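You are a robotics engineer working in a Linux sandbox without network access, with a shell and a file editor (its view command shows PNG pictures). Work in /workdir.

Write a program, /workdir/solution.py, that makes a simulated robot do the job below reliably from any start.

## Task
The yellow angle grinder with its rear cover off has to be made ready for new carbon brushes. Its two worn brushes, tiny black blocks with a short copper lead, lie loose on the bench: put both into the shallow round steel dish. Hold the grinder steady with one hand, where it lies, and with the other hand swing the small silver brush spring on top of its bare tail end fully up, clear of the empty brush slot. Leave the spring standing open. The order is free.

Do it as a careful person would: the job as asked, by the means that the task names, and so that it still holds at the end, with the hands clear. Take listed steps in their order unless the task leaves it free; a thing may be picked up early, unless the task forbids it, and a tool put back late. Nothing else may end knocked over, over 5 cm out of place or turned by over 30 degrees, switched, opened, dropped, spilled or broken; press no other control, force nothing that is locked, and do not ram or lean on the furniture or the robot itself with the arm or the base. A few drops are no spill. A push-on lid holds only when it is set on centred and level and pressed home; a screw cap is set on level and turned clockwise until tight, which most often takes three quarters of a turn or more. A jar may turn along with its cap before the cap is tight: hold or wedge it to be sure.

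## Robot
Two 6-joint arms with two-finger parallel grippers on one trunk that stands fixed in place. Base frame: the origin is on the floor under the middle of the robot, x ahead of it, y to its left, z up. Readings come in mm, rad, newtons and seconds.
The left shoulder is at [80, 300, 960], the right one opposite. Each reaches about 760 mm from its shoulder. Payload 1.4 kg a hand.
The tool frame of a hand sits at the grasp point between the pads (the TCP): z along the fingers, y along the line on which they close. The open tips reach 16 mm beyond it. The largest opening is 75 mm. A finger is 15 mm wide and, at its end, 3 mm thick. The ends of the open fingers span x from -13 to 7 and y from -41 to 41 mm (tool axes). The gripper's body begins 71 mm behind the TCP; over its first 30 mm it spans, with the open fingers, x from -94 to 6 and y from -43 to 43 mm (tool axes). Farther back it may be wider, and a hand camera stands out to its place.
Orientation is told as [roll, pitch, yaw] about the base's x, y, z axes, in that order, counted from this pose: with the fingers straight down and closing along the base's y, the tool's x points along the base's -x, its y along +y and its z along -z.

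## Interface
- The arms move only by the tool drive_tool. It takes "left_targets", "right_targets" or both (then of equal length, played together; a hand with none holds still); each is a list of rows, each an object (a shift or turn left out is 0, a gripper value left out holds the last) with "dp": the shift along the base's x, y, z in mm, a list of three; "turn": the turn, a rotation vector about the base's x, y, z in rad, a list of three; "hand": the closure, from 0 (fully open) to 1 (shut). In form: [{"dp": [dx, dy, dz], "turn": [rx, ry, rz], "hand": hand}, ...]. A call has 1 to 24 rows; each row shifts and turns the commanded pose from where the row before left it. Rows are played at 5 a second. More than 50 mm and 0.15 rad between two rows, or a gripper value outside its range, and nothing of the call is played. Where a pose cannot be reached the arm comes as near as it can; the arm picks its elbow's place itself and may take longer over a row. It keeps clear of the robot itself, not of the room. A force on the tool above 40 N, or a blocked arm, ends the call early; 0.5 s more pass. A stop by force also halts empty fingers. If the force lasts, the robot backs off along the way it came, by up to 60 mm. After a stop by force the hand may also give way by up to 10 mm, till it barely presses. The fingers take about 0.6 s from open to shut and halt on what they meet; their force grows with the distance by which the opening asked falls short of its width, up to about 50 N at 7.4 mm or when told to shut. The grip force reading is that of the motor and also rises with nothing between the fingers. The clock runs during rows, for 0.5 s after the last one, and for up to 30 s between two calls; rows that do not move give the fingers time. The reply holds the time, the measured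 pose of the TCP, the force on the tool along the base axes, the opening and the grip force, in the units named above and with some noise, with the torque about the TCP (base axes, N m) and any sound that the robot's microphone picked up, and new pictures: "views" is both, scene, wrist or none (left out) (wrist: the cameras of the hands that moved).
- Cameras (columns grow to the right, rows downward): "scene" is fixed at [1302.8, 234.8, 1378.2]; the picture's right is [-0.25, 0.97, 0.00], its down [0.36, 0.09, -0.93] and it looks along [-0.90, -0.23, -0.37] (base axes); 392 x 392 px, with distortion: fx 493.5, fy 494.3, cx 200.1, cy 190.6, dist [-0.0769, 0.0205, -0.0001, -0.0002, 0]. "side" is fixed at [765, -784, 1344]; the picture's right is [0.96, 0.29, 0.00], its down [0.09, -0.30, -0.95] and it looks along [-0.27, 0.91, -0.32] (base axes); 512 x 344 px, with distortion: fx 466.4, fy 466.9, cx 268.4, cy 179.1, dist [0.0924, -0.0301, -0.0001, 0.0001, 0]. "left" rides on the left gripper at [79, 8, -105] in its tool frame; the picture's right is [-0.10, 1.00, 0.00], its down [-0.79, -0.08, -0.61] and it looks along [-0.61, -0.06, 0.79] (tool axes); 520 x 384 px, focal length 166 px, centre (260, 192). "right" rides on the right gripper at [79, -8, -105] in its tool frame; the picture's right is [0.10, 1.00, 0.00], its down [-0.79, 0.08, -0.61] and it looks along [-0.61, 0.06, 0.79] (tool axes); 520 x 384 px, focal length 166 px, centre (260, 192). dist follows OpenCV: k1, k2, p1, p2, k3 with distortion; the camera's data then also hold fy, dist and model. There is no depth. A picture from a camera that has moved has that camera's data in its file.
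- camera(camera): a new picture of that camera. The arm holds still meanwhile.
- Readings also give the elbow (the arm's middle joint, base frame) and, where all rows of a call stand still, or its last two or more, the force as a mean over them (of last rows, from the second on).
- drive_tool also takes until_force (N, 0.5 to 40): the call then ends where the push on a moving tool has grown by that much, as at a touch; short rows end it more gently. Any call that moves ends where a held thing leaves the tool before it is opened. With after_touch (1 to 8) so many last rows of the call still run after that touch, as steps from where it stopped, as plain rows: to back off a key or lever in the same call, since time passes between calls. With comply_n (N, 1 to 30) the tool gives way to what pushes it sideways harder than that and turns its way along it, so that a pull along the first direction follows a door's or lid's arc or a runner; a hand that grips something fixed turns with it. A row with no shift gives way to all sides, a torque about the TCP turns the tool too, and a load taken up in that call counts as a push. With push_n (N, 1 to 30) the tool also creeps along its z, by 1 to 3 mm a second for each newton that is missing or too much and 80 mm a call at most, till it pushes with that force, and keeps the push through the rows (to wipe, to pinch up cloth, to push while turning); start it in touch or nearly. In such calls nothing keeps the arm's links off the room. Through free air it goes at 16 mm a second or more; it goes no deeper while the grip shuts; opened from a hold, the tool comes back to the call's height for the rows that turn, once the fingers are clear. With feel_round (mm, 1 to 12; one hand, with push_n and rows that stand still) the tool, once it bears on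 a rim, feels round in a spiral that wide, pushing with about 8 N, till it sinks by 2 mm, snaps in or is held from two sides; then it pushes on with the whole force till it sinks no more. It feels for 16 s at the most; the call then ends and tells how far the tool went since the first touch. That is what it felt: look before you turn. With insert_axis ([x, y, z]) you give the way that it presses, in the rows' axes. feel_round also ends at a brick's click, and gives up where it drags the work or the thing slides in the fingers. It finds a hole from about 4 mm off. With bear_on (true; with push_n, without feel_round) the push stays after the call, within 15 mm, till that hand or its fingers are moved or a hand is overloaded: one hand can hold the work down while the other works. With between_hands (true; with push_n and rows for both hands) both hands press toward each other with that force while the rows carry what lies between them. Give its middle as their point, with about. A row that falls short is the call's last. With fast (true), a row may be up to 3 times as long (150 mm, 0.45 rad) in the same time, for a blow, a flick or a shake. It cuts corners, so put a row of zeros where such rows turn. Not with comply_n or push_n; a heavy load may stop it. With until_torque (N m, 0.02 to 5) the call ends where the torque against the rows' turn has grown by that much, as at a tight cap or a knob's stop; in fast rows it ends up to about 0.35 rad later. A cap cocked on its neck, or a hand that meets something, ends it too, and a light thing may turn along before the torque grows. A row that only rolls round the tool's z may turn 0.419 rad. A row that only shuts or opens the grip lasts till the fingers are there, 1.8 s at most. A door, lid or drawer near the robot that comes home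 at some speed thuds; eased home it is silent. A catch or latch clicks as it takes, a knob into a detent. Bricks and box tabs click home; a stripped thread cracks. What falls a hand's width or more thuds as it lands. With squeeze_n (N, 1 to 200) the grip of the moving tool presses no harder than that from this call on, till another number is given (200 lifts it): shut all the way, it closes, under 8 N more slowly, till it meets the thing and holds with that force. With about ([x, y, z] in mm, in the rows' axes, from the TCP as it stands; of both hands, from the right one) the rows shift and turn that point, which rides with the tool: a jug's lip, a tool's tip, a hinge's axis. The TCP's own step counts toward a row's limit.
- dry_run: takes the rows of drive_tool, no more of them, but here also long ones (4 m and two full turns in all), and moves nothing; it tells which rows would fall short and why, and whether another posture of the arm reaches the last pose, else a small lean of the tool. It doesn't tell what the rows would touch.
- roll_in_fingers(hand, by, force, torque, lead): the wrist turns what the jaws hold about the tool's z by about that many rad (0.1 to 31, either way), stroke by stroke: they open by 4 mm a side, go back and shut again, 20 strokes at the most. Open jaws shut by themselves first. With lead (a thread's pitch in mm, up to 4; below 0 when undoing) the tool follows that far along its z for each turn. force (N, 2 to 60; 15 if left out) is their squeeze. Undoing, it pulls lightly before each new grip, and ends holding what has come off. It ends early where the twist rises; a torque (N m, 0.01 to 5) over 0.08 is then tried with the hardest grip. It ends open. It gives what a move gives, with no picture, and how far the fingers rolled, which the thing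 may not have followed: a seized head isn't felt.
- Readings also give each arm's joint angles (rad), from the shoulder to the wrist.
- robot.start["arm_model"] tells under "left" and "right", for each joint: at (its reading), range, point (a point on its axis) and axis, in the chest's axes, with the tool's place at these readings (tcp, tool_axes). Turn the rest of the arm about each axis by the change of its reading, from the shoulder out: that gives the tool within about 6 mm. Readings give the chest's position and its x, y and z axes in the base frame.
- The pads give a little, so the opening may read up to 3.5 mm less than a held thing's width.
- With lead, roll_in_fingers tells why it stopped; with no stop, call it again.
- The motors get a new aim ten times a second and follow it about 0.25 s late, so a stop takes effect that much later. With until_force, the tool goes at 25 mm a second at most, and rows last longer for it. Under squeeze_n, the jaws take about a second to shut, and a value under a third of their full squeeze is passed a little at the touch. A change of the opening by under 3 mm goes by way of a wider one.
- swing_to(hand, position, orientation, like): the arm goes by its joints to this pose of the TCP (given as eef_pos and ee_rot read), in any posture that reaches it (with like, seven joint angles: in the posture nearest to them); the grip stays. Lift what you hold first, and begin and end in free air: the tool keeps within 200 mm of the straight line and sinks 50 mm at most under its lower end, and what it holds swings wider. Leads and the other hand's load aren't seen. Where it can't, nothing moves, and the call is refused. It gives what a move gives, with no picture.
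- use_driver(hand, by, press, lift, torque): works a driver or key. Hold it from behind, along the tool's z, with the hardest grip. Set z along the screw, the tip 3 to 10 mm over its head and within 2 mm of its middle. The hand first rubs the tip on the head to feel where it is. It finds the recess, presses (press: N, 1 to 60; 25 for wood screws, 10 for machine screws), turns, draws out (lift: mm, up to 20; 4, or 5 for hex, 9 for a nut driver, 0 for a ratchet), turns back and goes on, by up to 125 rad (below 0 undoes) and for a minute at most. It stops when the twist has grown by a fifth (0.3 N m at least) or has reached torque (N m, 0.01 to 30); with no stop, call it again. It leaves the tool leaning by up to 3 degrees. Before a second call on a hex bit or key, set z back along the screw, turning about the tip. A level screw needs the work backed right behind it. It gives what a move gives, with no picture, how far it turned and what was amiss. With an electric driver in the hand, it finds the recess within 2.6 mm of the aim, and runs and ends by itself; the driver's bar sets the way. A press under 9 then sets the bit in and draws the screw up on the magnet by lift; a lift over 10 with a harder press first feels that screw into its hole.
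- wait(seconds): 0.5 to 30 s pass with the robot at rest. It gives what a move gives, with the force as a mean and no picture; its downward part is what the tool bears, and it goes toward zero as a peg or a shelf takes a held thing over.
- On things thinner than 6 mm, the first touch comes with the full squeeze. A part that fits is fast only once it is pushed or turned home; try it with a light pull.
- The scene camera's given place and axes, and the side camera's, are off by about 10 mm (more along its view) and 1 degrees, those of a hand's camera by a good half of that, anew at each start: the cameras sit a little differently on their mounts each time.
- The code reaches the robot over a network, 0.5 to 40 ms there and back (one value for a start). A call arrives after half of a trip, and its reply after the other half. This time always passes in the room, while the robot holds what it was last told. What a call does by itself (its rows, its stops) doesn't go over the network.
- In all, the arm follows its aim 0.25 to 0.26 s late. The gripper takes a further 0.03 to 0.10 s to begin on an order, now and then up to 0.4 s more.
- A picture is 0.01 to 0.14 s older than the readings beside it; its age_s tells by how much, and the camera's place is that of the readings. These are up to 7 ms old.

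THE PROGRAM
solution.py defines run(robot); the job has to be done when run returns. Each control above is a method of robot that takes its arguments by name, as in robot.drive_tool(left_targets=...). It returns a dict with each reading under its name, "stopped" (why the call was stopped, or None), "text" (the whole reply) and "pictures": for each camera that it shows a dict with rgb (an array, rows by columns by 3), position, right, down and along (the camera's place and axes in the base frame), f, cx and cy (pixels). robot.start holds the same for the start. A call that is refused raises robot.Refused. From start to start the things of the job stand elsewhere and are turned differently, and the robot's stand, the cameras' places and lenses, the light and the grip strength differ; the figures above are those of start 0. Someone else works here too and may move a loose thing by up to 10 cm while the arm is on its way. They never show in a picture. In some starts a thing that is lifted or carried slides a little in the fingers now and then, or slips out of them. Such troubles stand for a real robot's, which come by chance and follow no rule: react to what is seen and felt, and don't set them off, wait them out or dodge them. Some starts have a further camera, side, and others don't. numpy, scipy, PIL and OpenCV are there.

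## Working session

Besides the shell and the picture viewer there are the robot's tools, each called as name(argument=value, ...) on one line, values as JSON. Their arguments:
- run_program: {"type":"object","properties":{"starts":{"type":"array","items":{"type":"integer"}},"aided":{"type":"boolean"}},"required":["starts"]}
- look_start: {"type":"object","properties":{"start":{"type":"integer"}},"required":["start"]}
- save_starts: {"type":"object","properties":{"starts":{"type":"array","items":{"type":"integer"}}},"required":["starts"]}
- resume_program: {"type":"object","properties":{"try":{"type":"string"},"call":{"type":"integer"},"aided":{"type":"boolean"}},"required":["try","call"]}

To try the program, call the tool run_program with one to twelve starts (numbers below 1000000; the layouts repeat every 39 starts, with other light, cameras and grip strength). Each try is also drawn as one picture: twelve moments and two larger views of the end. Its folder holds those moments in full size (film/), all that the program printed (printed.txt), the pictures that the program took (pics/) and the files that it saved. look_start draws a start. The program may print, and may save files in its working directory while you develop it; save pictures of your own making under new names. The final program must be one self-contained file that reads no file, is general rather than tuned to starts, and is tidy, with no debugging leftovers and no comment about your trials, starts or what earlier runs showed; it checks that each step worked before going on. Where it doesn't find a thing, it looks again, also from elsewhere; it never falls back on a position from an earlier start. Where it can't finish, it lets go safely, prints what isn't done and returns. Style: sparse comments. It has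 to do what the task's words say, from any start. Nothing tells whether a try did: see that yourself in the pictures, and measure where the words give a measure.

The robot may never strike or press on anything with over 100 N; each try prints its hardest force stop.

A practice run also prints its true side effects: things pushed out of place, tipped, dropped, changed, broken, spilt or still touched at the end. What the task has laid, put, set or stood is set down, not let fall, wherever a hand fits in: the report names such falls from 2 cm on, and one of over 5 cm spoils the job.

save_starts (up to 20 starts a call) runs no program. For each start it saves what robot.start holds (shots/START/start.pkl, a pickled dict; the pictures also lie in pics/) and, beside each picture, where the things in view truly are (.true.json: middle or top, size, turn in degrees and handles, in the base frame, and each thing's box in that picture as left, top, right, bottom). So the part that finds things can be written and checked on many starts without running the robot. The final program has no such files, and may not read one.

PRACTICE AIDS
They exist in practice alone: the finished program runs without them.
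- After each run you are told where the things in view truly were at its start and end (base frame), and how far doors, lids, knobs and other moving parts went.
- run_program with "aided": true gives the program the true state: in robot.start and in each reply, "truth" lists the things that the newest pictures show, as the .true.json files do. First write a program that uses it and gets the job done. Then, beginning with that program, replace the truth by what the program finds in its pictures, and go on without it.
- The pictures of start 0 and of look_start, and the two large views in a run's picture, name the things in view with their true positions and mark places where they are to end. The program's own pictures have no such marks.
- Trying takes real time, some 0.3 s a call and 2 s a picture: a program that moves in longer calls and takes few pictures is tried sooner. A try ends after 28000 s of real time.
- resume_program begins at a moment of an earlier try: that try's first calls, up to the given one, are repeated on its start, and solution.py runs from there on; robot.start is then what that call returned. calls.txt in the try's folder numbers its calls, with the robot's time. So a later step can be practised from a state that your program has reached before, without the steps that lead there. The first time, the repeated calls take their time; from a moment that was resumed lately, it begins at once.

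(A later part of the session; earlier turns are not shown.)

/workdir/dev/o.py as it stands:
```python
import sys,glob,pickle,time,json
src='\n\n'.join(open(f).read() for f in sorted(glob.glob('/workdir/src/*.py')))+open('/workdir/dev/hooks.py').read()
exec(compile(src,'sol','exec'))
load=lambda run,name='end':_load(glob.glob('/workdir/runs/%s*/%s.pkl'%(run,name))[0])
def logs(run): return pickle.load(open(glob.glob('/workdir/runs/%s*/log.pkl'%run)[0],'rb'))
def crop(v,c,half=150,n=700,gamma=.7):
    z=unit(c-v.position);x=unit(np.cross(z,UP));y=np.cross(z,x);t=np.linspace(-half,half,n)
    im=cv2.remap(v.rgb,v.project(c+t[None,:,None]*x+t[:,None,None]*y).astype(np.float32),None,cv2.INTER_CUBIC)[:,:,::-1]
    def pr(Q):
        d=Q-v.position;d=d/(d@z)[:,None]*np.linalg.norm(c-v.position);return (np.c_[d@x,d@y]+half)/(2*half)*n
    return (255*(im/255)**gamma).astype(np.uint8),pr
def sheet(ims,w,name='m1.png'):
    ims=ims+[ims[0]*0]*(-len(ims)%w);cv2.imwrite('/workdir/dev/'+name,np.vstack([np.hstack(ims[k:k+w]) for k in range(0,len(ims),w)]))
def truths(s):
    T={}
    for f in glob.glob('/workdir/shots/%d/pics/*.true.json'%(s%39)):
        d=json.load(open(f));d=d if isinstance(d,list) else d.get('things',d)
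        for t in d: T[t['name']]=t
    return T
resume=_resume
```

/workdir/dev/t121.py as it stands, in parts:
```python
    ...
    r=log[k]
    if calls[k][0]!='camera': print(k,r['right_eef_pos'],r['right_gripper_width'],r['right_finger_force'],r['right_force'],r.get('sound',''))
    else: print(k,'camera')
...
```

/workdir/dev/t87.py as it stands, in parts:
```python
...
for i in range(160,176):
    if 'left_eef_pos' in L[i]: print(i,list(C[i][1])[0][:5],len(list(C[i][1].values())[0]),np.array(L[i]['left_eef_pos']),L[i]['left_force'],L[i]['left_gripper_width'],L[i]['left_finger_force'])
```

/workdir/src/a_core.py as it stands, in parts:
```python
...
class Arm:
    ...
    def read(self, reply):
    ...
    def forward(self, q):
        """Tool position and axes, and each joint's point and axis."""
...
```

run_program(starts=[363,402,441,327,328,329,330])

```text
start 363: the program ran to its end; ended at 831 s after 489 calls; force stops 2, the hardest at 40 N; side effects: none; picture: runs/067_start363/film.png
truly, at the start (base frame, mm): worn carbon brush middle [530.0, -139.0, 929.0], turned 105.0 degrees; steel parts dish middle [541.0, 90.0, 941.0], turned 97.0 degrees; used carbon brush middle [500.0, -76.0, 927.0], turned -90.0 degrees; angle grinder middle [381.0, 182.0, 959.0], turned 0.0 degrees; spindle lock button middle [370.0, 257.0, 1002.0], slid to -0.0 (shut 0.0, open 4.0); guard clamp lever middle [359.0, 321.0, 955.0], turned to -0.0 degrees (shut 0.0, open 70.0); worn grinding disc middle [380.0, 298.0, 938.0], turned -90.0 degrees; disc guard middle [390.0, 269.0, 940.0], turned to -0.0 degrees (shut -40.0, open 40.0); grinder switch middle [415.0, 171.0, 963.0], slid to -0.0 (shut 0.0, open 12.0); solder spool middle [359.0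, 442.0, 938.0], turned -90.0 degrees; cover screw middle [369.0, -408.0, 923.0], turned -140.0 degrees; tape hook middle [453.0, 448.0, 937.0], slid to -0.0 (shut 0.0, open 48.0); tape measure middle [485.0, 431.0, 937.0], turned -87.0 degrees; blue lead middle [540.0, 316.0, 921.0], turned -76.0 degrees; spare switch middle [545.0, 390.0, 927.0], turned -80.0 degrees; rear cover middle [380.0, -241.0, 950.0], turned 1.0 degrees
truly, at the end (base frame, mm): worn carbon brush middle [530.0, -139.0, 929.0], turned 104.0 degrees; steel parts dish middle [541.0, 90.0, 941.0], turned 97.0 degrees; used carbon brush middle [553.0, 73.0, 937.0], turned -33.0 degrees; angle grinder middle [381.0, 182.0, 959.0], turned 1.0 degrees; spindle lock button middle [370.0, 257.0, 1002.0], slid to -0.0 (shut 0.0, open 4.0); disc guard middle [390.0, 269.0, 940.0], turned to -0.0 degrees (shut -40.0, open 40.0); worn grinding disc middle [380.0, 297.0, 938.0], turned -89.0 degrees; rear cover middle [380.0, -240.0, 950.0], turned 2.0 degrees; grinder cord middle [479.0, -330.0, 928.0]; grinder switch middle [416.0, 171.0, 963.0], slid to -0.0 (shut 0.0, open 12.0); blue lead middle [540.0, 316.0, 921.0], turned -76.0 degrees; tape lock slider middle [449.0, 434.0, 937.0], slid to 0.0 (shut 0.0, open 6.0); cover screw middle [369.0, -408.0, 923.0], turned -140.0 degrees; spare switch rocker middle [534.0, 388.0, 927.0], turned to -10.0 degrees (shut -10.0, open 10.0); tape measure middle [485.0, 431.0, 937.0], turned -87.0 degrees; spare switch middle [545.0, 390.0, 927.0], turned -80.0 degrees
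truly, parts that move: spindle lock button slides from 0 (shut) to 4 (open) mm: -0 at the start, -0 to -0 on the way, -0 at the end; guard clamp lever turns from 0 (shut) to 70 (open) degrees: -0 at the start, -0 to -0 on the way, -0 at the end; disc guard turns from -40 (shut) to 40 (open) degrees: -0 at the start, -0 to -0 on the way, -0 at the end; grinder switch slides from 0 (shut) to 12 (open) mm: -0 at the start, -0 to -0 on the way, -0 at the end; tape hook slides from 0 (shut) to 48 (open) mm: -0 at the start, -0 to -0 on the way, -0 at the end; brush box flap turns from 0 (shut) to 130 (open) degrees: -0 at the start, -0 to -0 on the way, -0 at the end; upper brush spring turns from 0 (shut) to 80 (open) degrees: 0 at the start, 0 to 80 on the way, 80 at the end; spare switch rocker turns from -10 (shut) to 10 (open) degrees: -10 at the start, -10 to -10 on the way, -10 at the end
drags 0 leads 22 pinches 1 shut 4.9 releases 1 hold 54.6 pushes 18 watch 3 4 80 78
[call 123: stopped in row 8 (left hand): the force on the tool passed 
[call 303: stopped in row 13 (left hand): the force on the tool passed
Not done: the brushes are not both in the dish (no further brush is to

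start 402: the program ran to its end; ended at 726 s after 400 calls; force stops 2, the hardest at 40 N; side effects: none; picture: runs/067_start402/film.png
truly, at the start (base frame, mm): worn carbon brush middle [530.0, -139.0, 929.0], turned 105.0 degrees; steel parts dish middle [541.0, 90.0, 941.0], turned 97.0 degrees; used carbon brush middle [500.0, -76.0, 927.0], turned -90.0 degrees; angle grinder middle [381.0, 182.0, 959.0], turned 0.0 degrees; spindle lock button middle [370.0, 257.0, 1002.0], slid to -0.0 (shut 0.0, open 4.0); guard clamp lever middle [359.0, 321.0, 955.0], turned to -0.0 degrees (shut 0.0, open 70.0); worn grinding disc middle [380.0, 298.0, 938.0], turned -90.0 degrees; disc guard middle [390.0, 269.0, 940.0], turned to -0.0 degrees (shut -40.0, open 40.0); grinder switch middle [415.0, 171.0, 963.0], slid to -0.0 (shut 0.0, open 12.0); solder spool middle [359.0, 442.0, 938.0], turned -90.0 degrees; tape hook middle [453.0, 448.0, 937.0], slid to -0.0 (shut 0.0, open 48.0); tape measure middle [485.0, 431.0, 937.0], turned -87.0 degrees; blue lead middle [540.0, 316.0, 921.0], turned -76.0 degrees; spare switch middle [545.0, 390.0, 927.0], turned -80.0 degrees; rear cover middle [380.0, -241.0, 950.0], turned 1.0 degrees; steel rod middle [503.0, -457.0, 923.0], turned -96.0 degrees
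truly, at the end (base frame, mm): worn carbon brush middle [530.0, -139.0, 929.0], turned 105.0 degrees; steel parts dish middle [541.0, 90.0, 941.0], turned 97.0 degrees; used carbon brush middle [542.0, 86.0, 940.0], turned -84.0 degrees; angle grinder middle [381.0, 182.0, 959.0], turned 1.0 degrees; spindle lock button middle [370.0, 257.0, 1002.0], slid to -0.0 (shut 0.0, open 4.0); disc guard middle [390.0, 269.0, 940.0], turned to 0.0 degrees (shut -40.0, open 40.0); worn grinding disc middle [380.0, 298.0, 938.0], turned -90.0 degrees; grinder switch middle [416.0, 171.0, 963.0], slid to -0.0 (shut 0.0, open 12.0); rear cover middle [380.0, -241.0, 950.0], turned 1.0 degrees; grinder cord middle [479.0, -331.0, 929.0]; blue lead middle [540.0, 316.0, 921.0], turned -76.0 degrees; tape lock slider middle [449.0, 434.0, 937.0], slid to 0.0 (shut 0.0, open 6.0); spare switch rocker middle [534.0, 388.0, 927.0], turned to -10.0 degrees (shut -10.0, open 10.0); tape measure middle [485.0, 431.0, 937.0], turned -87.0 degrees; spare switch middle [545.0, 390.0, 927.0], turned -80.0 degrees; tape hook middle [453.0, 448.0, 937.0], slid to -0.0 (shut 0.0, open 48.0)
truly, parts that move: spindle lock button slides from 0 (shut) to 4 (open) mm: -0 at the start, -0 to -0 on the way, -0 at the end; guard clamp lever turns from 0 (shut) to 70 (open) degrees: -0 at the start, -0 to -0 on the way, 0 at the end; disc guard turns from -40 (shut) to 40 (open) degrees: -0 at the start, -0 to -0 on the way, 0 at the end; grinder switch slides from 0 (shut) to 12 (open) mm: -0 at the start, -0 to -0 on the way, -0 at the end; tape hook slides from 0 (shut) to 48 (open) mm: -0 at the start, -0 to -0 on the way, -0 at the end; brush box flap turns from 0 (shut) to 130 (open) degrees: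 -0 at the start, -0 to -0 on the way, -0 at the end; upper brush spring turns from 0 (shut) to 80 (open) degrees: 0 at the start, 0 to 80 on the way, 80 at the end; spare switch rocker turns from -10 (shut) to 10 (open) degrees: -10 at the start, -10 to -10 on the way, -10 at the end
drags 0 leads 15 pinches 1 shut 4.9 releases 1 hold 62.3 pushes 13 21 watch 7 4 7 81 78
[call 97: stopped in row 8 (left hand): the arm was blocked; the comma
[call 176: stopped in row 7 (left hand): the force on the tool passed 
[call 184: stopped in row 11 (left hand): the force on the tool passed
Not done: the brushes are not both in the dish (no further brush is to

start 441: the program ran to its end; ended at 1300 s after 767 calls; force stops 2, the hardest at 40 N; side effects: none; picture: runs/067_start441/film.png
truly, at the start (base frame, mm): worn carbon brush middle [530.0, -139.0, 929.0], turned 105.0 degrees; steel parts dish middle [541.0, 90.0, 941.0], turned 97.0 degrees; used carbon brush middle [500.0, -76.0, 927.0], turned -90.0 degrees; angle grinder middle [381.0, 182.0, 959.0], turned 0.0 degrees; spindle lock button middle [370.0, 257.0, 1002.0], slid to -0.0 (shut 0.0, open 4.0); guard clamp lever middle [359.0, 321.0, 955.0], turned to -0.0 degrees (shut 0.0, open 70.0); worn grinding disc middle [380.0, 298.0, 938.0], turned -90.0 degrees; disc guard middle [390.0, 269.0, 940.0], turned to -0.0 degrees (shut -40.0, open 40.0); grinder switch middle [415.0, 171.0, 963.0], slid to -0.0 (shut 0.0, open 12.0); solder spool middle [359.0, 442.0, 938.0], turned -90.0 degrees; cover screw middle [369.0, -408.0, 923.0], turned -140.0 degrees; tape hook middle [453.0, 448.0, 937.0], slid to -0.0 (shut 0.0, open 48.0); tape measure middle [485.0, 431.0, 937.0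], turned -87.0 degrees; blue lead middle [540.0, 316.0, 921.0], turned -76.0 degrees; spare switch middle [545.0, 390.0, 927.0], turned -80.0 degrees; rear cover middle [380.0, -241.0, 950.0], turned 1.0 degrees
truly, at the end (base frame, mm): worn carbon brush middle [531.0, -140.0, 929.0], turned 106.0 degrees; steel parts dish middle [541.0, 90.0, 941.0], turned 97.0 degrees; used carbon brush middle [536.0, 101.0, 941.0], turned -84.0 degrees; angle grinder middle [381.0, 183.0, 959.0], turned 1.0 degrees; spindle lock button middle [370.0, 257.0, 1002.0], slid to -0.0 (shut 0.0, open 4.0); guard clamp lever middle [359.0, 321.0, 955.0], turned to -0.0 degrees (shut 0.0, open 70.0); disc guard middle [390.0, 269.0, 940.0], turned to -0.0 degrees (shut -40.0, open 40.0); worn grinding disc middle [379.0, 298.0, 938.0], turned -89.0 degrees; grinder switch middle [416.0, 171.0, 963.0], slid to -0.0 (shut 0.0, open 12.0); rear cover middle [379.0, -240.0, 950.0], turned 2.0 degrees; grinder cord middle [479.0, -330.0, 928.0]; blue lead middle [540.0, 316.0, 921.0], turned -76.0 degrees; tape lock slider middle [447.0, 436.0, 937.0], slid to 0.0 (shut 0.0, open 6.0); tape measure middle [482.0, 431.0, 937.0], turned -89.0 degrees; tape hook middle [451.0, 449.0, 937.0], slid to -0.0 (shut 0.0, open 48.0); cover screw middle [369.0, -408.0, 923.0], turned -140.0 degrees
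truly, parts that move: spindle lock button slides from 0 (shut) to 4 (open) mm: -0 at the start, -0 to -0 on the way, -0 at the end; guard clamp lever turns from 0 (shut) to 70 (open) degrees: -0 at the start, -0 to -0 on the way, -0 at the end; disc guard turns from -40 (shut) to 40 (open) degrees: -0 at the start, -0 to -0 on the way, -0 at the end; grinder switch slides from 0 (shut) to 12 (open) mm: -0 at the start, -0 to -0 on the way, -0 at the end; tape hook slides from 0 (shut) to 48 (open) mm: -0 at the start, -0 to -0 on the way, -0 at the end; brush box flap turns from 0 (shut) to 130 (open) degrees: -0 at the start, -0 to -0 on the way, -0 at the end; upper brush spring turns from 0 (shut) to 80 (open) degrees: 0 at the start, 0 to 80 on the way, 80 at the end; spare switch rocker turns from -10 (shut) to 10 (open) degrees: -10 at the start, -10 to -10 on the way, -10 at the end
drags 0 leads 38 pinches 4 shut 4.8 0.0 0.0 releases 1 hold 63.1 pushes 17 watch 8 4 2 79 78
[call 45: stopped in row 15 (left hand): the arm was blocked; the comm
[call 116: stopped in row 9 (left hand): the force on the tool passed 
[call 467: stopped in row 3 (left hand): the force on the tool passed 
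Not done: the brushes are not both in the dish (no further brush is to

start 327: the program ran to its end; ended at 404 s after 236 calls; force stops 0; side effects: none; picture: runs/067_start327/film.png
truly, at the start (base frame, mm): worn carbon brush middle [709.0, -107.0, 927.0], turned 108.0 degrees; steel parts dish middle [681.0, 33.0, 941.0], turned -172.0 degrees; used carbon brush middle [650.0, -126.0, 927.0], turned -90.0 degrees; angle grinder middle [531.0, 132.0, 959.0], turned 0.0 degrees; solder spool middle [509.0, 392.0, 938.0], turned -90.0 degrees; rear cover middle [530.0, -291.0, 950.0], turned 1.0 degrees; worn grinding disc middle [530.0, 248.0, 938.0], turned -90.0 degrees; disc guard middle [540.0, 219.0, 940.0], turned to -0.0 degrees (shut -40.0, open 40.0); spindle lock button middle [520.0, 207.0, 1002.0], slid to -0.0 (shut 0.0, open 4.0); cover screw middle [519.0, -458.0, 923.0], turned -140.0 degrees; cross-head screwdriver middle [519.0, -113.0, 928.0], turned -66.0 degrees; tape lock slider middle [599.0, 384.0, 937.0], slid to 0.0 (shut 0.0, open 6.0); grinder switch middle [565.0, 121.0, 963.0], slid to -0.0 (shut 0.0, open 12.0); grinder cord middle [629.0, -381.0, 929.0]; tape measure middle [635.0, 381.0, 937.0], turned -87.0 degrees; side handle middle [464.0, 610.0, 941.0], turned 172.0 degrees
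truly, at the end (base frame, mm): worn carbon brush middle [676.0, 17.0, 939.0], turned 86.0 degrees; steel parts dish middle [681.0, 33.0, 941.0], turned -172.0 degrees; used carbon brush middle [695.0, 30.0, 937.0], turned -19.0 degrees; angle grinder middle [531.0, 132.0, 959.0], turned 1.0 degrees; spindle lock button middle [520.0, 207.0, 1002.0], slid to -0.0 (shut 0.0, open 4.0); guard clamp lever middle [509.0, 271.0, 955.0], turned to -0.0 degrees (shut 0.0, open 70.0); rear cover middle [530.0, -290.0, 950.0], turned 2.0 degrees; worn grinding disc middle [530.0, 248.0, 938.0], turned -90.0 degrees; solder spool middle [509.0, 392.0, 938.0], turned -90.0 degrees; disc guard middle [540.0, 219.0, 940.0], turned to -0.0 degrees (shut -40.0, open 40.0); cross-head screwdriver middle [519.0, -112.0, 928.0], turned -67.0 degrees; tape lock slider middle [599.0, 384.0, 937.0], slid to 0.0 (shut 0.0, open 6.0); tape hook middle [603.0, 398.0, 937.0], slid to -0.0 (shut 0.0, open 48.0); grinder switch middle [566.0, 121.0, 963.0], slid to -0.0 (shut 0.0, open 12.0); tape measure middle [635.0, 381.0, 937.0], turned -87.0 degrees; grinder cord middle [629.0, -380.0, 928.0]
truly, parts that move: disc guard turns from -40 (shut) to 40 (open) degrees: -0 at the start, -0 to -0 on the way, -0 at the end; spindle lock button slides from 0 (shut) to 4 (open) mm: -0 at the start, -0 to -0 on the way, -0 at the end; tape lock slider slides from 0 (shut) to 6 (open) mm: 0 at the start, 0 to 0 on the way, 0 at the end; grinder switch slides from 0 (shut) to 12 (open) mm: -0 at the start, -0 to -0 on the way, -0 at the end; guard clamp lever turns from 0 (shut) to 70 (open) degrees: -0 at the start, -0 to -0 on the way, -0 at the end; tape hook slides from 0 (shut) to 48 (open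) mm: -0 at the start, -0 to -0 on the way, -0 at the end; brush box flap turns from 0 (shut) to 130 (open) degrees: -0 at the start, -0 to -0 on the way, -0 at the end; spare switch rocker turns from -10 (shut) to 10 (open) degrees: -10 at the start, -10 to -10 on the way, -10 at the end
drags 0 leads 2 pinches 2 shut 5.9 6.4 releases 2 hold 55.3 pushes 28 watch 6 80 80

start 328: the program ran to its end; ended at 408 s after 229 calls; force stops 0; side effects: none; picture: runs/067_start328/film.png
truly, at the start (base frame, mm): worn carbon brush middle [633.0, -162.0, 927.0], turned -135.0 degrees; steel parts dish middle [678.0, 50.0, 941.0], turned 178.0 degrees; used carbon brush middle [650.0, -126.0, 927.0], turned -90.0 degrees; angle grinder middle [531.0, 132.0, 959.0], turned 0.0 degrees; guard clamp lever middle [509.0, 271.0, 955.0], turned to -0.0 degrees (shut 0.0, open 70.0); solder spool middle [509.0, 392.0, 938.0], turned -90.0 degrees; rear cover middle [530.0, -291.0, 950.0], turned 1.0 degrees; worn grinding disc middle [530.0, 248.0, 938.0], turned -90.0 degrees; disc guard middle [540.0, 219.0, 940.0], turned to -0.0 degrees (shut -40.0, open 40.0); spindle lock button middle [520.0, 207.0, 1002.0], slid to -0.0 (shut 0.0, open 4.0); cover screw middle [519.0, -458.0, 923.0], turned -140.0 degrees; cross-head screwdriver middle [519.0, -113.0, 928.0], turned -66.0 degrees; grinder switch middle [565.0, 121.0, 963.0], slid to -0.0 (shut 0.0, open 12.0); grinder cord middle [629.0, -381.0, 929.0]; tape measure middle [635.0, 381.0, 937.0], turned -87.0 degrees; side handle middle [464.0, 610.0, 941.0], turned 172.0 degrees
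truly, at the end (base frame, mm): worn carbon brush middle [694.0, 7.0, 937.0], turned 172.0 degrees; steel parts dish middle [678.0, 50.0, 941.0], turned 178.0 degrees; used carbon brush middle [701.0, 54.0, 937.0], turned -14.0 degrees; angle grinder middle [531.0, 132.0, 959.0], turned 0.0 degrees; spindle lock button middle [520.0, 207.0, 1002.0], slid to -0.0 (shut 0.0, open 4.0); guard clamp lever middle [509.0, 271.0, 955.0], turned to -0.0 degrees (shut 0.0, open 70.0); rear cover middle [530.0, -290.0, 950.0], turned 3.0 degrees; worn grinding disc middle [530.0, 248.0, 938.0], turned -90.0 degrees; solder spool middle [509.0, 392.0, 938.0], turned -90.0 degrees; disc guard middle [540.0, 219.0, 940.0], turned to -0.0 degrees (shut -40.0, open 40.0); cross-head screwdriver middle [519.0, -112.0, 928.0], turned -67.0 degrees; tape lock slider middle [599.0, 384.0, 937.0], slid to 0.0 (shut 0.0, open 6.0); tape hook middle [603.0, 398.0, 937.0], slid to -0.0 (shut 0.0, open 48.0); grinder switch middle [565.0, 121.0, 963.0], slid to 0.0 (shut 0.0, open 12.0); tape measure middle [635.0, 381.0, 937.0], turned -87.0 degrees; grinder cord middle [629.0, -380.0, 928.0]
truly, parts that move: guard clamp lever turns from 0 (shut) to 70 (open) degrees: -0 at the start, -0 to -0 on the way, -0 at the end; disc guard turns from -40 (shut) to 40 (open) degrees: -0 at the start, -0 to -0 on the way, -0 at the end; spindle lock button slides from 0 (shut) to 4 (open) mm: -0 at the start, -0 to -0 on the way, -0 at the end; grinder switch slides from 0 (shut) to 12 (open) mm: -0 at the start, -0 to -0 on the way, 0 at the end; tape lock slider slides from 0 (shut) to 6 (open) mm: 0 at the start, 0 to 0 on the way, 0 at the end; tape hook slides from 0 (shut) to 48 (open) mm: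 -0 at the start, -0 to -0 on the way, -0 at the end; brush box flap turns from 0 (shut) to 130 (open) degrees: -0 at the start, -0 to -0 on the way, -0 at the end; spare switch rocker turns from -10 (shut) to 10 (open) degrees: -10 at the start, -10 to -10 on the way, -10 at the end
drags 0 leads 2 pinches 2 shut 4.2 4.2 releases 2 hold 55.4 pushes 18 watch 6 82 81

start 329: the program ran to its end; ended at 386 s after 221 calls; force stops 0; side effects: none; picture: runs/067_start329/film.png
truly, at the start (base frame, mm): worn carbon brush middle [609.0, -133.0, 927.0], turned 66.0 degrees; steel parts dish middle [665.0, 30.0, 941.0], turned -90.0 degrees; used carbon brush middle [650.0, -126.0, 927.0], turned -90.0 degrees; angle grinder middle [531.0, 132.0, 959.0], turned 0.0 degrees; guard clamp lever middle [509.0, 271.0, 955.0], turned to -0.0 degrees (shut 0.0, open 70.0); solder spool middle [509.0, 392.0, 938.0], turned -90.0 degrees; rear cover middle [530.0, -291.0, 950.0], turned 1.0 degrees; worn grinding disc middle [530.0, 248.0, 938.0], turned -90.0 degrees; disc guard middle [540.0, 219.0, 940.0], turned to -0.0 degrees (shut -40.0, open 40.0); spindle lock button middle [520.0, 207.0, 1002.0], slid to -0.0 (shut 0.0, open 4.0); cover screw middle [519.0, -458.0, 923.0], turned -140.0 degrees; cross-head screwdriver middle [519.0, -113.0, 928.0], turned -66.0 degrees; tape lock slider middle [599.0, 384.0, 937.0], slid to 0.0 (shut 0.0, open 6.0); tape hook middle [603.0, 398.0, 937.0], slid to -0.0 (shut 0.0, open 48.0); grinder switch middle [565.0, 121.0, 963.0], slid to -0.0 (shut 0.0, open 12.0); grinder cord middle [629.0, -381.0, 929.0]
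truly, at the end (base frame, mm): worn carbon brush middle [678.0, -6.0, 939.0], turned 52.0 degrees; steel parts dish middle [665.0, 30.0, 941.0], turned -90.0 degrees; used carbon brush middle [675.0, 36.0, 941.0], turned -110.0 degrees; angle grinder middle [531.0, 132.0, 959.0], turned 0.0 degrees; spindle lock button middle [520.0, 207.0, 1002.0], slid to -0.0 (shut 0.0, open 4.0); guard clamp lever middle [510.0, 271.0, 955.0], turned to -0.0 degrees (shut 0.0, open 70.0); rear cover middle [530.0, -290.0, 950.0], turned 2.0 degrees; worn grinding disc middle [530.0, 248.0, 938.0], turned -90.0 degrees; solder spool middle [509.0, 392.0, 938.0], turned -90.0 degrees; disc guard middle [540.0, 218.0, 940.0], turned to -0.0 degrees (shut -40.0, open 40.0); cross-head screwdriver middle [519.0, -112.0, 928.0], turned -67.0 degrees; tape lock slider middle [599.0, 384.0, 937.0], slid to 0.0 (shut 0.0, open 6.0); tape hook middle [603.0, 398.0, 937.0], slid to -0.0 (shut 0.0, open 48.0); grinder switch middle [565.0, 121.0, 963.0], slid to -0.0 (shut 0.0, open 12.0); grinder cord middle [629.0, -380.0, 928.0]; tape measure middle [635.0, 381.0, 937.0], turned -87.0 degrees
truly, parts that move: guard clamp lever turns from 0 (shut) to 70 (open) degrees: -0 at the start, -0 to -0 on the way, -0 at the end; disc guard turns from -40 (shut) to 40 (open) degrees: -0 at the start, -0 to -0 on the way, -0 at the end; spindle lock button slides from 0 (shut) to 4 (open) mm: -0 at the start, -0 to -0 on the way, -0 at the end; tape lock slider slides from 0 (shut) to 6 (open) mm: 0 at the start, 0 to 0 on the way, 0 at the end; tape hook slides from 0 (shut) to 48 (open) mm: -0 at the start, -0 to -0 on the way, -0 at the end; grinder switch slides from 0 (shut) to 12 (open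) mm: -0 at the start, -0 to -0 on the way, -0 at the end; brush box flap turns from 0 (shut) to 130 (open) degrees: -0 at the start, -0 to -0 on the way, -0 at the end; spare switch rocker turns from -10 (shut) to 10 (open) degrees: -10 at the start, -10 to -10 on the way, -10 at the end
drags 0 leads 2 pinches 2 shut 4.0 4.1 releases 2 hold 56.3 pushes 24 watch 6 79 80

start 330: the program ran to its end; ended at 450 s after 251 calls; force stops 0; side effects: none; picture: runs/067_start330/film.png
truly, at the start (base frame, mm): worn carbon brush middle [606.0, -124.0, 927.0], turned -56.0 degrees; steel parts dish middle [678.0, 31.0, 941.0], turned 101.0 degrees; used carbon brush middle [650.0, -126.0, 927.0], turned -90.0 degrees; angle grinder middle [531.0, 132.0, 959.0], turned 0.0 degrees; solder spool middle [509.0, 392.0, 938.0], turned -90.0 degrees; rear cover middle [530.0, -291.0, 950.0], turned 1.0 degrees; worn grinding disc middle [530.0, 248.0, 938.0], turned -90.0 degrees; disc guard middle [540.0, 219.0, 940.0], turned to -0.0 degrees (shut -40.0, open 40.0); spindle lock button middle [520.0, 207.0, 1002.0], slid to -0.0 (shut 0.0, open 4.0); cover screw middle [519.0, -458.0, 923.0], turned -140.0 degrees; cross-head screwdriver middle [519.0, -113.0, 928.0], turned -66.0 degrees; grinder switch middle [565.0, 121.0, 963.0], slid to -0.0 (shut 0.0, open 12.0); grinder cord middle [629.0, -381.0, 929.0]; tape measure middle [635.0, 381.0, 937.0], turned -87.0 degrees; side handle middle [464.0, 610.0, 941.0], turned 172.0 degrees; soldering gun middle [587.0, 607.0, 936.0], turned -103.0 degrees
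truly, at the end (base frame, mm): worn carbon brush middle [694.0, -7.0, 939.0], turned 60.0 degrees; steel parts dish middle [678.0, 31.0, 941.0], turned 101.0 degrees; used carbon brush middle [686.0, 38.0, 941.0], turned -85.0 degrees; angle grinder middle [531.0, 132.0, 959.0], turned 0.0 degrees; spindle lock button middle [520.0, 207.0, 1002.0], slid to -0.0 (shut 0.0, open 4.0); guard clamp lever middle [509.0, 271.0, 955.0], turned to -0.0 degrees (shut 0.0, open 70.0); rear cover middle [530.0, -291.0, 950.0], turned 1.0 degrees; worn grinding disc middle [530.0, 247.0, 938.0], turned -90.0 degrees; solder spool middle [509.0, 392.0, 938.0], turned -90.0 degrees; disc guard middle [540.0, 218.0, 940.0], turned to 0.0 degrees (shut -40.0, open 40.0); cross-head screwdriver middle [519.0, -113.0, 928.0], turned -66.0 degrees; tape lock slider middle [599.0, 384.0, 937.0], slid to 0.0 (shut 0.0, open 6.0); tape hook middle [603.0, 398.0, 937.0], slid to -0.0 (shut 0.0, open 48.0); grinder switch middle [565.0, 121.0, 963.0], slid to 0.0 (shut 0.0, open 12.0); tape measure middle [635.0, 381.0, 937.0], turned -87.0 degrees; grinder cord middle [629.0, -381.0, 929.0]
truly, parts that move: disc guard turns from -40 (shut) to 40 (open) degrees: -0 at the start, -0 to -0 on the way, 0 at the end; spindle lock button slides from 0 (shut) to 4 (open) mm: -0 at the start, -0 to -0 on the way, -0 at the end; grinder switch slides from 0 (shut) to 12 (open) mm: -0 at the start, -0 to -0 on the way, 0 at the end; guard clamp lever turns from 0 (shut) to 70 (open) degrees: -0 at the start, -0 to -0 on the way, -0 at the end; tape lock slider slides from 0 (shut) to 6 (open) mm: 0 at the start, 0 to 0 on the way, 0 at the end; tape hook slides from 0 (shut) to 48 (open) mm: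 -0 at the start, -0 to -0 on the way, -0 at the end; brush box flap turns from 0 (shut) to 130 (open) degrees: -0 at the start, -0 to -0 on the way, -0 at the end; spare switch rocker turns from -10 (shut) to 10 (open) degrees: -10 at the start, -10 to -10 on the way, -10 at the end
drags 0 leads 3 pinches 2 shut 6.1 4.0 releases 2 hold 56.1 pushes 20 watch 7 80 81
```

```bash
cd /workdir; for s in 363 402 441; do echo == $s; cut -c1-230 runs/067_start$s/dbg.txt | grep -v '^$' | head -32; done
```

```text
== 363
map 926.5726060908534 [522.  112.  967.6] 0.7230038565377039 [367.8 134.8 980.8   0.1] 0.505735227216494
<map_room call 39>
lead 0.51 [490. -61. 941.] False left 3 dish  0.19 [0.42 bulk 0.01 copper 0.11 block 0.61] [0.38 bulk 0.00 copper 0.17 block 0.20] close 0.03 [-0.5 -2.9 -1.6] w [220.   0.   0.]
lead 0.38 [516. 391. 938.] False left 3 dish  0.15 [0.48 bulk 0.41 copper 0.05 block 1.00] close 0.00 [ 0.4  1.2 -5.1] u [324.   0.  90.]
lead 0.34 [ 518. -112.  942.] False right 3 dish  0.27 [0.41 bulk 0.28 copper 0.34 block 0.98] close 0.05 [ 2.8 -1.9 -2.8] u [300. 285.   0.]
lead 0.27 [495. 369. 929.] False left 3 dish  0.16 [0.20 bulk 0.00 copper 0.16 block 0.65] [0.21 bulk 0.43 copper 0.21 block 1.00] close 0.00 [22.7 21.5  4.1] u [331.   0.  90.]
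lead 0.22 [648.   9. 935.] False left 3 dish  0.18 [0.27 bulk 0.20 copper 0.02 block 0.82] close 0.00 [-0.4 -5.4 -0.6] u [280.   0.   0.]
[call 123: stopped in row 8 (left hand): the force on the tool passed its limit at 40 N (the readings are from after the stop); the commanded pose is now the measured one] 
lead 0.19 [678.  12. 935.] False left 2 dish  0.10 [0.16 bulk 0.02 copper 0.03 block 0.93] close 0.02 [-1.5 -1.7  1.5] w [123.   0.   0.]
lead 0.18 [318.  30. 929.] False left 3 dish [-6. -6.  0.] 0.41 [0.16 bulk 0.01 copper 0.03 block 0.70] close 0.02 [-4.4  3.1  8.5] w [120.   0.   0.]
lead 0.17 [720.  70. 927.] True left 4 dish [-4. -2. -4.] 0.55 
lead 0.17 [ 550. -100.  927.] True right 4 dish [ 2. -8. -2.] 0.47 
lead 0.20 [ 519. -118.  938.] False right 3 dish [  6. -18.  -2.] 0.32 [0.41 bulk 0.26 copper 0.35 block 1.00] [0.45 bulk 0.24 copper 0.44 block 1.00] close 0.21 [ 0.4  1.5 -2.1] u [291. 270.   0.]
lead 0.19 [490. -66. 936.] False left 3 dish  0.21 [0.51 bulk 0.01 copper 0.21 block 1.00] close 0.51 [-0.2 -0.5 -1.4] u [271.   0.   0.]
pinch cost 0.00 lean 0.73 tilt 0.07 open 18 bend 0.93 gap 16.4 [-0.6  0.2 -3.3] others 0
sight [ 1.6 -0.1  0.3] 1.34 [ 0.8  0.2 -0.9] 0.87 [0.3 0.3 1.3] [-0.1 -0.4 -0.6] shut 4.9 lifted 4.9
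release cost 0.00 lean 0.77 tilt 0.14 bend 1.29 gap 32.1 [-0.9 -0.8 30. ]
dish [-4. 16.  0.] 0.59 dish [ 2. -2. -2.] 0.35 release cost 0.00 lean 0.61 tilt -0.49 bend 1.48 gap 31.6 [-0.6 -0.1 30. ]
dish [-2. -2. -2.] 0.62 down [ 0.3 -0.2  2.2] 4.8
dish [-2.  2. -2.] 0.49 0.40 [ 18. -15. -24.] 0.04 [-51.  -3.  -6.] 
lead 0.18 [608. -89. 939.] False right 3 dish  0.19 [0.30 bulk 0.01 copper 0.04 block 0.00] close 0.00 [-18.   22.6   2.8] u [13.  0.  0.]
lead 0.17 [720. 240. 927.] True left 4 dish  0.28 
lead 0.17 [ 544. -184.  932.] False right 3 dish  0.13 [0.29 bulk 0.60 copper 0.83 block 1.00] close 0.00 [ 0.5 -0.1  4.6] u [  9. 255.   0.]
lead 0.16 [ 720. -100.  927.] True right 4 dish [ 2. -8.  0.] 0.48 [call 303: stopped in row 13 (left hand): the force on the tool passed its limit at 40 N (the readings are from after the stop); the commanded pose is now the meas
lead 0.16 [550. 410. 927.] True left 3 dish  0.26 
lead 0.20 [508. 436. 929.] False left 3 dish  0.00 [0.26 bulk 0.19 copper 0.11 block 0.94] [0.31 bulk 0.21 copper 0.10 block 0.96] close 0.07 [-0.1 -0.1  0.8] w [126.   0.  90.]
lead 0.17 [502. 412. 930.] False left 3 dish  0.14 [0.58 bulk 0.60 copper 0.06 block 1.00] close 0.00 [ 15.3 -21.5  -1.1] u [319.   0.  90.]
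lead 0.15 [720. 410. 927.] True left 4 dish [ 0. 14.  6.] 0.38 
lead 0.15 [ 550. -270.  927.] True right 4 dish  0.19 
lead 0.15 [ 720. -270.  927.] True right 4 dish  0.09 
lead 0.13 [ 720. -440.  927.] True right 4 dish  0.00 Not done: the brushes are not both in the dish (no further brush is to be seen).
<stow_brushes call 376>
== 402
map 926.8139878431191 [520.  112.  969.8] 0.7536463327830345 [367.1 132.8 983.9   0.1] 0.4878079943877417
<map_room call 39>
lead 0.47 [489. -62. 941.] False left 3 dish  0.17 [0.39 bulk 0.00 copper 0.05 block 0.50] [0.45 bulk 0.00 copper 0.22 block 0.24] close 0.05 [ 0.5 -2.9 -2.6] w [242.   0.   0.]
lead 0.37 [ 516. -114.  942.] False right 3 dish  0.16 [0.42 bulk 0.27 copper 0.21 block 0.98] [0.46 bulk 0.25 copper 0.33 block 0.98] close 0.14 [ 3.4 -1.9 -4.1] w [112.   0.   0.]
lead 0.27 [496. 368. 929.] False left 3 dish  0.22 [0.41 bulk 0.85 copper 0.06 block 1.00] close 0.00 [20.2 25.4  2.5] u [-15.   0.  90.]
[call 97: stopped in row 8 (left hand): the arm was blocked; the commanded pose is now the measured one] 
lead 0.19 [646.   8. 935.] False left 2 dish  0.15 [0.27 bulk 0.11 copper 0.01 block 0.82] close 0.00 [ 7.5 -2.4 -8.1] w [ 30. 195.   0.]
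lead 0.17 [720.  70. 927.] True left 4 dish [ 4. -8. -6.] 0.45 
lead 0.17 [ 550. -100.  927.] True right 4 dish  0.26 
lead 0.20 [491. -64. 936.] False left 3 dish  0.26 [0.58 bulk 0.00 copper 0.24 block 1.00] close 0.58 [-0.5 -1.5 -0.2] u [273.   0.   0.]
pinch cost 0.00 lean 0.76 tilt 0.05 open 21 bend 0.91 gap 15.7 [-1.   0.1 -3.6] others 0
sight [ 0.7 -0.2  0.6] 0.96 [ 0.9 -2.   8.8] 0.27 [-0.4 -1.   0.1] [ 0.5 -1.   0.3] shut 4.9 lifted 4.9
release cost 0.00 lean 0.81 tilt 0.13 bend 1.24 gap 22.6 [ 1.  -1.9 30. ]
dish [ 2.  0. -4.] 0.59 down [ 1.4  0.4 -1.3] 4.9
dish [ 4. -2. -2.] 0.59 0.33 [  1. -11. -26.] 0.03 [-18. -20. -11.] [call 176: stopped in row 7 (left hand): the force on the tool passed its limit at 40 N (the readings are from after the stop); the commanded pose is now the meas
lead 0.17 [680.   8. 929.] False left 2 dish  0.11 [0.20 bulk 0.09 copper 0.01 block 0.69] close 0.00 [ 1.1 -1.4 -0.3] w [238.   0. -90.]
[call 184: stopped in row 11 (left hand): the force on the tool passed its limit at 40 N (the readings are from after the stop); the commanded pose is now the measured one] 
lead 0.17 [720. 240. 927.] True left 3 dish  0.21 
lead 0.16 [ 720. -100.  927.] True right 4 dish  0.27 
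lead 0.16 [550. 410. 927.] True left 4 dish  0.12 
lead 0.15 [720. 410. 927.] True left 4 dish  0.07 
lead 0.15 [ 550. -270.  927.] True right 4 dish  0.00 
lead 0.15 [ 720. -270.  927.] True right 4 dish  0.04 
lead 0.13 [ 720. -440.  927.] True right 4 dish  0.04 Not done: the brushes are not both in the dish (no further brush is to be seen).
<stow_brushes call 250>
watch [ 2.7 -4.7 -7.4  0. ] 0.44 7 0.35
body [ 4.  -4.8 -0.9 -0. ] 0.45
watch [-0.2  0.5 -7.2  0. ] 0.93 4 0.77
body [-5.3  2.1  3.6 -0. ] 0.60
above 0.30 [-4.2  3.1  0.   0. ] hold [-1.9 -0.2  1.6] [ 1.4 -0.6 -0.9] 62.3 18.2
<held call 309>
push 0.30 0.15 1.0 48.0 sight [ 1.  -0.2  0.   0. ] 0.92 level 1.3 end -2.6,-8.3,4.6 after 13
== 441
map 926.4399870110241 [520.  112.  969.4] 0.7500588861506263 [362.9 133.7 983.    0. ] 0.4914233717565519
<map_room call 39>
[call 45: stopped in row 15 (left hand): the arm was blocked; the commanded pose is now the measured one] 
lead 0.46 [489. -62. 940.] False left 2 dish  0.00 [0.61 bulk 0.01 copper 0.15 block 0.30] [0.25 bulk 0.00 copper 0.19 block 0.11] close 0.01 [-0.1 -1.2 -4.9] w [59.  0. 90.]
lead 0.38 [ 518. -114.  942.] False right 3 dish [ 2. -8. -4.] 0.39 [0.35 bulk 0.30 copper 0.42 block 0.97] close 0.01 [ 1.3 -1.5 -3.9] u [307. 285.   0.]
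lead 0.24 [494. 369. 928.] False left 3 dish  0.18 [0.44 bulk 0.62 copper 0.06 block 1.00] close 0.00 [22.8 22.3  4.2] u [311.   0.  90.]
lead 0.23 [648.   8. 934.] False left 3 dish  0.10 [0.23 bulk 0.01 copper 0.03 block 0.02] close 0.00 [  9.7 -10.4  -3.5] w [310.   0.   0.]
lead 0.22 [515. 392. 934.] False left 3 dish  0.14 [0.52 bulk 0.95 copper 0.06 block 1.00] close 0.00 [ 2.4 -0.5 -2.2] u [296.   0.   0.]
lead 0.18 [550. 240. 926.] True left 4 dish [ 2. -2. -4.] 0.68 [call 116: stopped in row 9 (left hand): the force on the tool passed its limit at 40 N (the readings are from after the stop); the commanded pose is now the measured 
lead 0.17 [720.  70. 926.] True left 3 dish [ 4. -2. -2.] 0.53 
lead 0.22 [600. -81. 928.] False right 3 dish  0.11 [0.17 bulk 0.53 copper 0.05 block 0.94] close 0.00 [-1.2  7.7 11.4] u [23. 45.  0.]
lead 0.18 [608. -92. 942.] False right 3 dish  0.12 [0.14 bulk 0.05 copper 0.04 block 0.70] close 0.04 [-3.7 21.5 -7.8] w [64.  0.  0.]
lead 0.17 [ 550. -100.  926.] True right 4 dish [ 4. -6. -4.] 0.46 
lead 0.25 [489. -67. 939.] False left 3 dish  0.13 [0.57 bulk 0.00 copper 0.22 block 0.99] close 0.57 [-0.5 -0.8 -1.6] u [271.   0.   0.]
pinch cost 0.00 lean 0.78 tilt 0.02 open 20 bend 0.91 gap 16.3 [-1.3 -0.  -3.9] others 0
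sight [ 2.5  0.8 -3.3] 0.77 [-6.7 -0.2  5.5] 0.00 [-1.3  1.  -0.2] lifted 20.3
lead 1.00 [488. -68. 926.] False left 3 dish  0.15 [0.59 bulk 0.00 copper 0.24 block 1.00] close 0.59 [0.1 1.  9.9] u [279.   0.   0.]
pinch cost 0.00 lean 0.77 tilt 0.03 open 20 bend 0.92 gap 16.8 [-1.3 -0.  -4. ] others 0
sight [ 8.6  0.5 -2.9] 0.89 [-0.9 -1.2  7.3] 0.02 [-0.8 -0.4  0.7] [ 0.1  0.9 -0.4] shut 4.8 lifted 4.8
release cost 0.00 lean 0.88 tilt 0.00 bend 1.31 gap 27.7 [-1.7  0.5 30. ]
dish [ 2.  0. -4.] 0.37 down [0.3 1.  2. ] 4.7
dish [ 0.  0. -6.] 0.57 0.49 [ -1.   2. -20.] 0.04 [-19. -22. -16.] 
lead 0.19 [680.   5. 931.] False left 3 dish  0.09 [0.17 bulk 0.00 copper 0.02 block 0.22] close 0.02 [-10.2  -8.1   3.9] w [204.   0.   0.]
lead 0.17 [ 518. -120.  940.] False right 3 dish [ 4. -6. -6.] 0.33 [0.33 bulk 0.27 copper 0.42 block 0.98] close 0.05 [ 1.2  2.1 -2.8] u [297. 285.   0.]
lead 0.17 [720. 240. 926.] True left 4 dish  0.21 
lead 0.27 [634. 359. 934.] False left 3 dish  0.07 [0.19 bulk 0.15 copper 0.15 block 1.00] [0.24 bulk 0.14 copper 0.18 block 0.99] close 0.24 [-16.6 -10.2  -2.7] u [230.   0. -90.]
pinch cost 0.11 lean 0.62 tilt 0.13 open 13 bend 0.75 gap 45.4 [ 3.9 -0.1  1.2] others 603
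sight [4.3 1.5 3.2] 0.69 [ 2.1  5.3 -5.9] 0.76 [5.2 3.3 1.3] 0.94 [1.  0.8 0.4] [ 1.4 -0.6 -0.2] shut 0.0 lifted 14.1
lead 1.00 [617. 349. 926.] False left 3 dish  0.08 [0.16 bulk 0.31 copper 0.05 block 1.00] close 0.00 [10.1 24.7  2.9] u [135.   0.  90.]
lead 0.26 [617. 349. 926.] True left 4 dish [ 2.  4. -2.] 0.37 
lead 0.19 [633. 352. 934.] False left 3 dish  0.07 [0.26 bulk 0.87 copper 0.11 block 1.00] close 0.00 [-3.3 16.1 -3.1] u [297.   0. -90.]
lead 0.17 [326.  36. 942.] False left 3 dish  0.18 [0.17 bulk 0.03 copper 0.02 block 0.64] close 0.01 [ -7.9 -15.5 -11. ] w [ 58.   0. -90.]
```

```bash
cd /workdir/dev; cat > t124.py <<'E'
from o import *
for run,ks in (('067_start363',(123,303)),('067_start402',(97,176,184)),('067_start441',(45,116,467))):
    log,calls=logs(run);rig=load(run,'map_room');a=rig.left
    print(run,np.degrees(a.calibration[:12]).round(1).tolist(),a.calibration[12:15])
    for k in ks:
        j=k-1
        while 'left_eef_pos' not in log[j]: j-=1
        r=log[k];a.read(log[j]);q0=a.q.copy();a.read(r)
        P=a.forward(q0)[0]+sum(np.array(x['dp']) for x in calls[k][1]['left_targets'])
        print(k,len(calls[k][1]['left_targets']),'from',log[j]['left_eef_pos'],np.degrees(q0).round(),'to',P.round(),'\n     at',r['left_eef_pos'],np.degrees(a.q).round(),r['left_force'],r['left_moment'],'elbow',r['left_elbow'],'right',r['right_eef_pos'],r['text'][-200:].replace('\n',' ') if 0 else '')
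print(np.degrees(a.limits).round().T, a.points.round().tolist())
E
python t124.py
```

```text
067_start363 [-3.7, 0.2, -0.6, 8.1, -1.1, 0.3, 0.0, 0.5, -0.0, 0.8, 0.2, -0.0] [ 5.3  1.9 -1.8]
123 8 from [656.1, -92.3, 1088.7] [  26.   59.   33.   15.   45. -101.] to [ 630.  -80. 1211.] 
     at [647.4, -88.4, 1094.2] [  26.   57.   35.   18.   45. -101.] [12.2, -5.8, 3.3] [0.09, 0.12, 0.03] elbow [276.1, 193.5, 1103.1] right [440.0, -299.5, 1110.9] 
303 13 from [597.3, 478.0, 1112.4] [-18.  34.  44.  51.  80. -49.] to [ 608.  308. 1122.] 
     at [605.3, 308.8, 1096.2] [-4. 41. 31. 65. 88. 39.] [10.0, 0.9, 5.2] [-0.01, 0.08, 0.0] elbow [253.5, 313.5, 1158.9] right [443.0, -299.2, 1106.9] 
067_start402 [-3.6, 0.1, -0.7, 8.3, -1.1, 0.5, 0.0, 0.6, -0.0, 0.6, 0.3, -0.0] [ 9.8  1.4 -2.2]
97 8 from [702.8, -9.1, 1067.5] [ 21.  51.  57. -12.  86.  73.] to [ 676.    1. 1190.] 
     at [681.4, -0.1, 1169.3] [ 21.  43.  56. -10.  85.  73.] [-2.3, 0.8, 0.5] [0.01, 0.01, 0.0] elbow [246.7, 232.0, 1153.5] right [438.5, -298.0, 1111.7] 
176 16 from [709.7, 11.5, 1198.9] [ 27.  52.  32.   7. 116.  93.] to [ 741.   -4. 1043.] 
     at [729.4, 2.6, 1107.2] [ 27.  58.  34.   7. 116.  93.] [14.3, -8.2, 3.7] [0.07, 0.12, -0.04] elbow [279.4, 191.2, 1099.3] right [440.2, -298.9, 1109.8] 
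184 11 from [658.5, 219.9, 1145.6] [  -2.   26.   86.  -13.   38. -103.] to [ 727.  172. 1136.] 
     at [711.9, 174.3, 1131.0] [ 21.  53.  30.  29. 117. -84.] [-7.0, 2.9, -2.7] [0.04, 0.08, -0.08] elbow [276.5, 216.3, 1116.8] right [440.2, -298.8, 1109.8] 
067_start441 [-3.6, -0.0, -0.6, 8.2, -1.0, 0.4, 0.0, 0.7, 0.1, 0.6, 0.4, 0.0] [ 8.6  3.6 -7. ]
45 15 from [451.5, -159.4, 1105.4] [ 43.  26.  77.   6.  52. -66.] to [ 514. -138. 1094.] 
     at [510.0, -138.7, 1091.7] [31. 54. 36. 20. 38. 37.] [-6.8, 4.0, -4.1] [-0.03, -0.01, -0.01] elbow [259.5, 183.3, 1117.5] right [440.7, -300.1, 1109.9] 
116 10 from [602.8, -14.3, 1186.0] [ 43.  40.  54.   1. 129. -81.] to [ 665.   66. 1193.] 
     at [670.3, 55.9, 1133.9] [ 17.  50.  26.  43.  56. -97.] [-2.0, 0.3, 0.3] [0.0, 0.05, 0.01] elbow [271.7, 235.3, 1128.9] right [441.4, -299.2, 1108.9] 
467 6 from [544.0, 422.3, 958.0] [-13.  33.  69.  52. 106.  56.] to [544. 422. 958.] 
     at [544.3, 433.3, 954.7] [-14.  34.  69.  52. 108.  56.] [7.1, 2.6, 6.2] [0.04, 0.16, -0.02] elbow [223.7, 341.1, 1181.6] right [442.0, -299.6, 1108.3] 
[[-148.  -88.    2.  -88.    2. -118.]
 [ 173.  118.  175.   88.  178.  118.]] [[60.0, 300.0, 919.0], [80.0, 300.0, 960.0], [103.0, 300.0, 1223.0], [350.0, 301.0, 1272.0], [396.0, 301.0, 1201.0], [359.0, 302.0, 1163.0]]
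```

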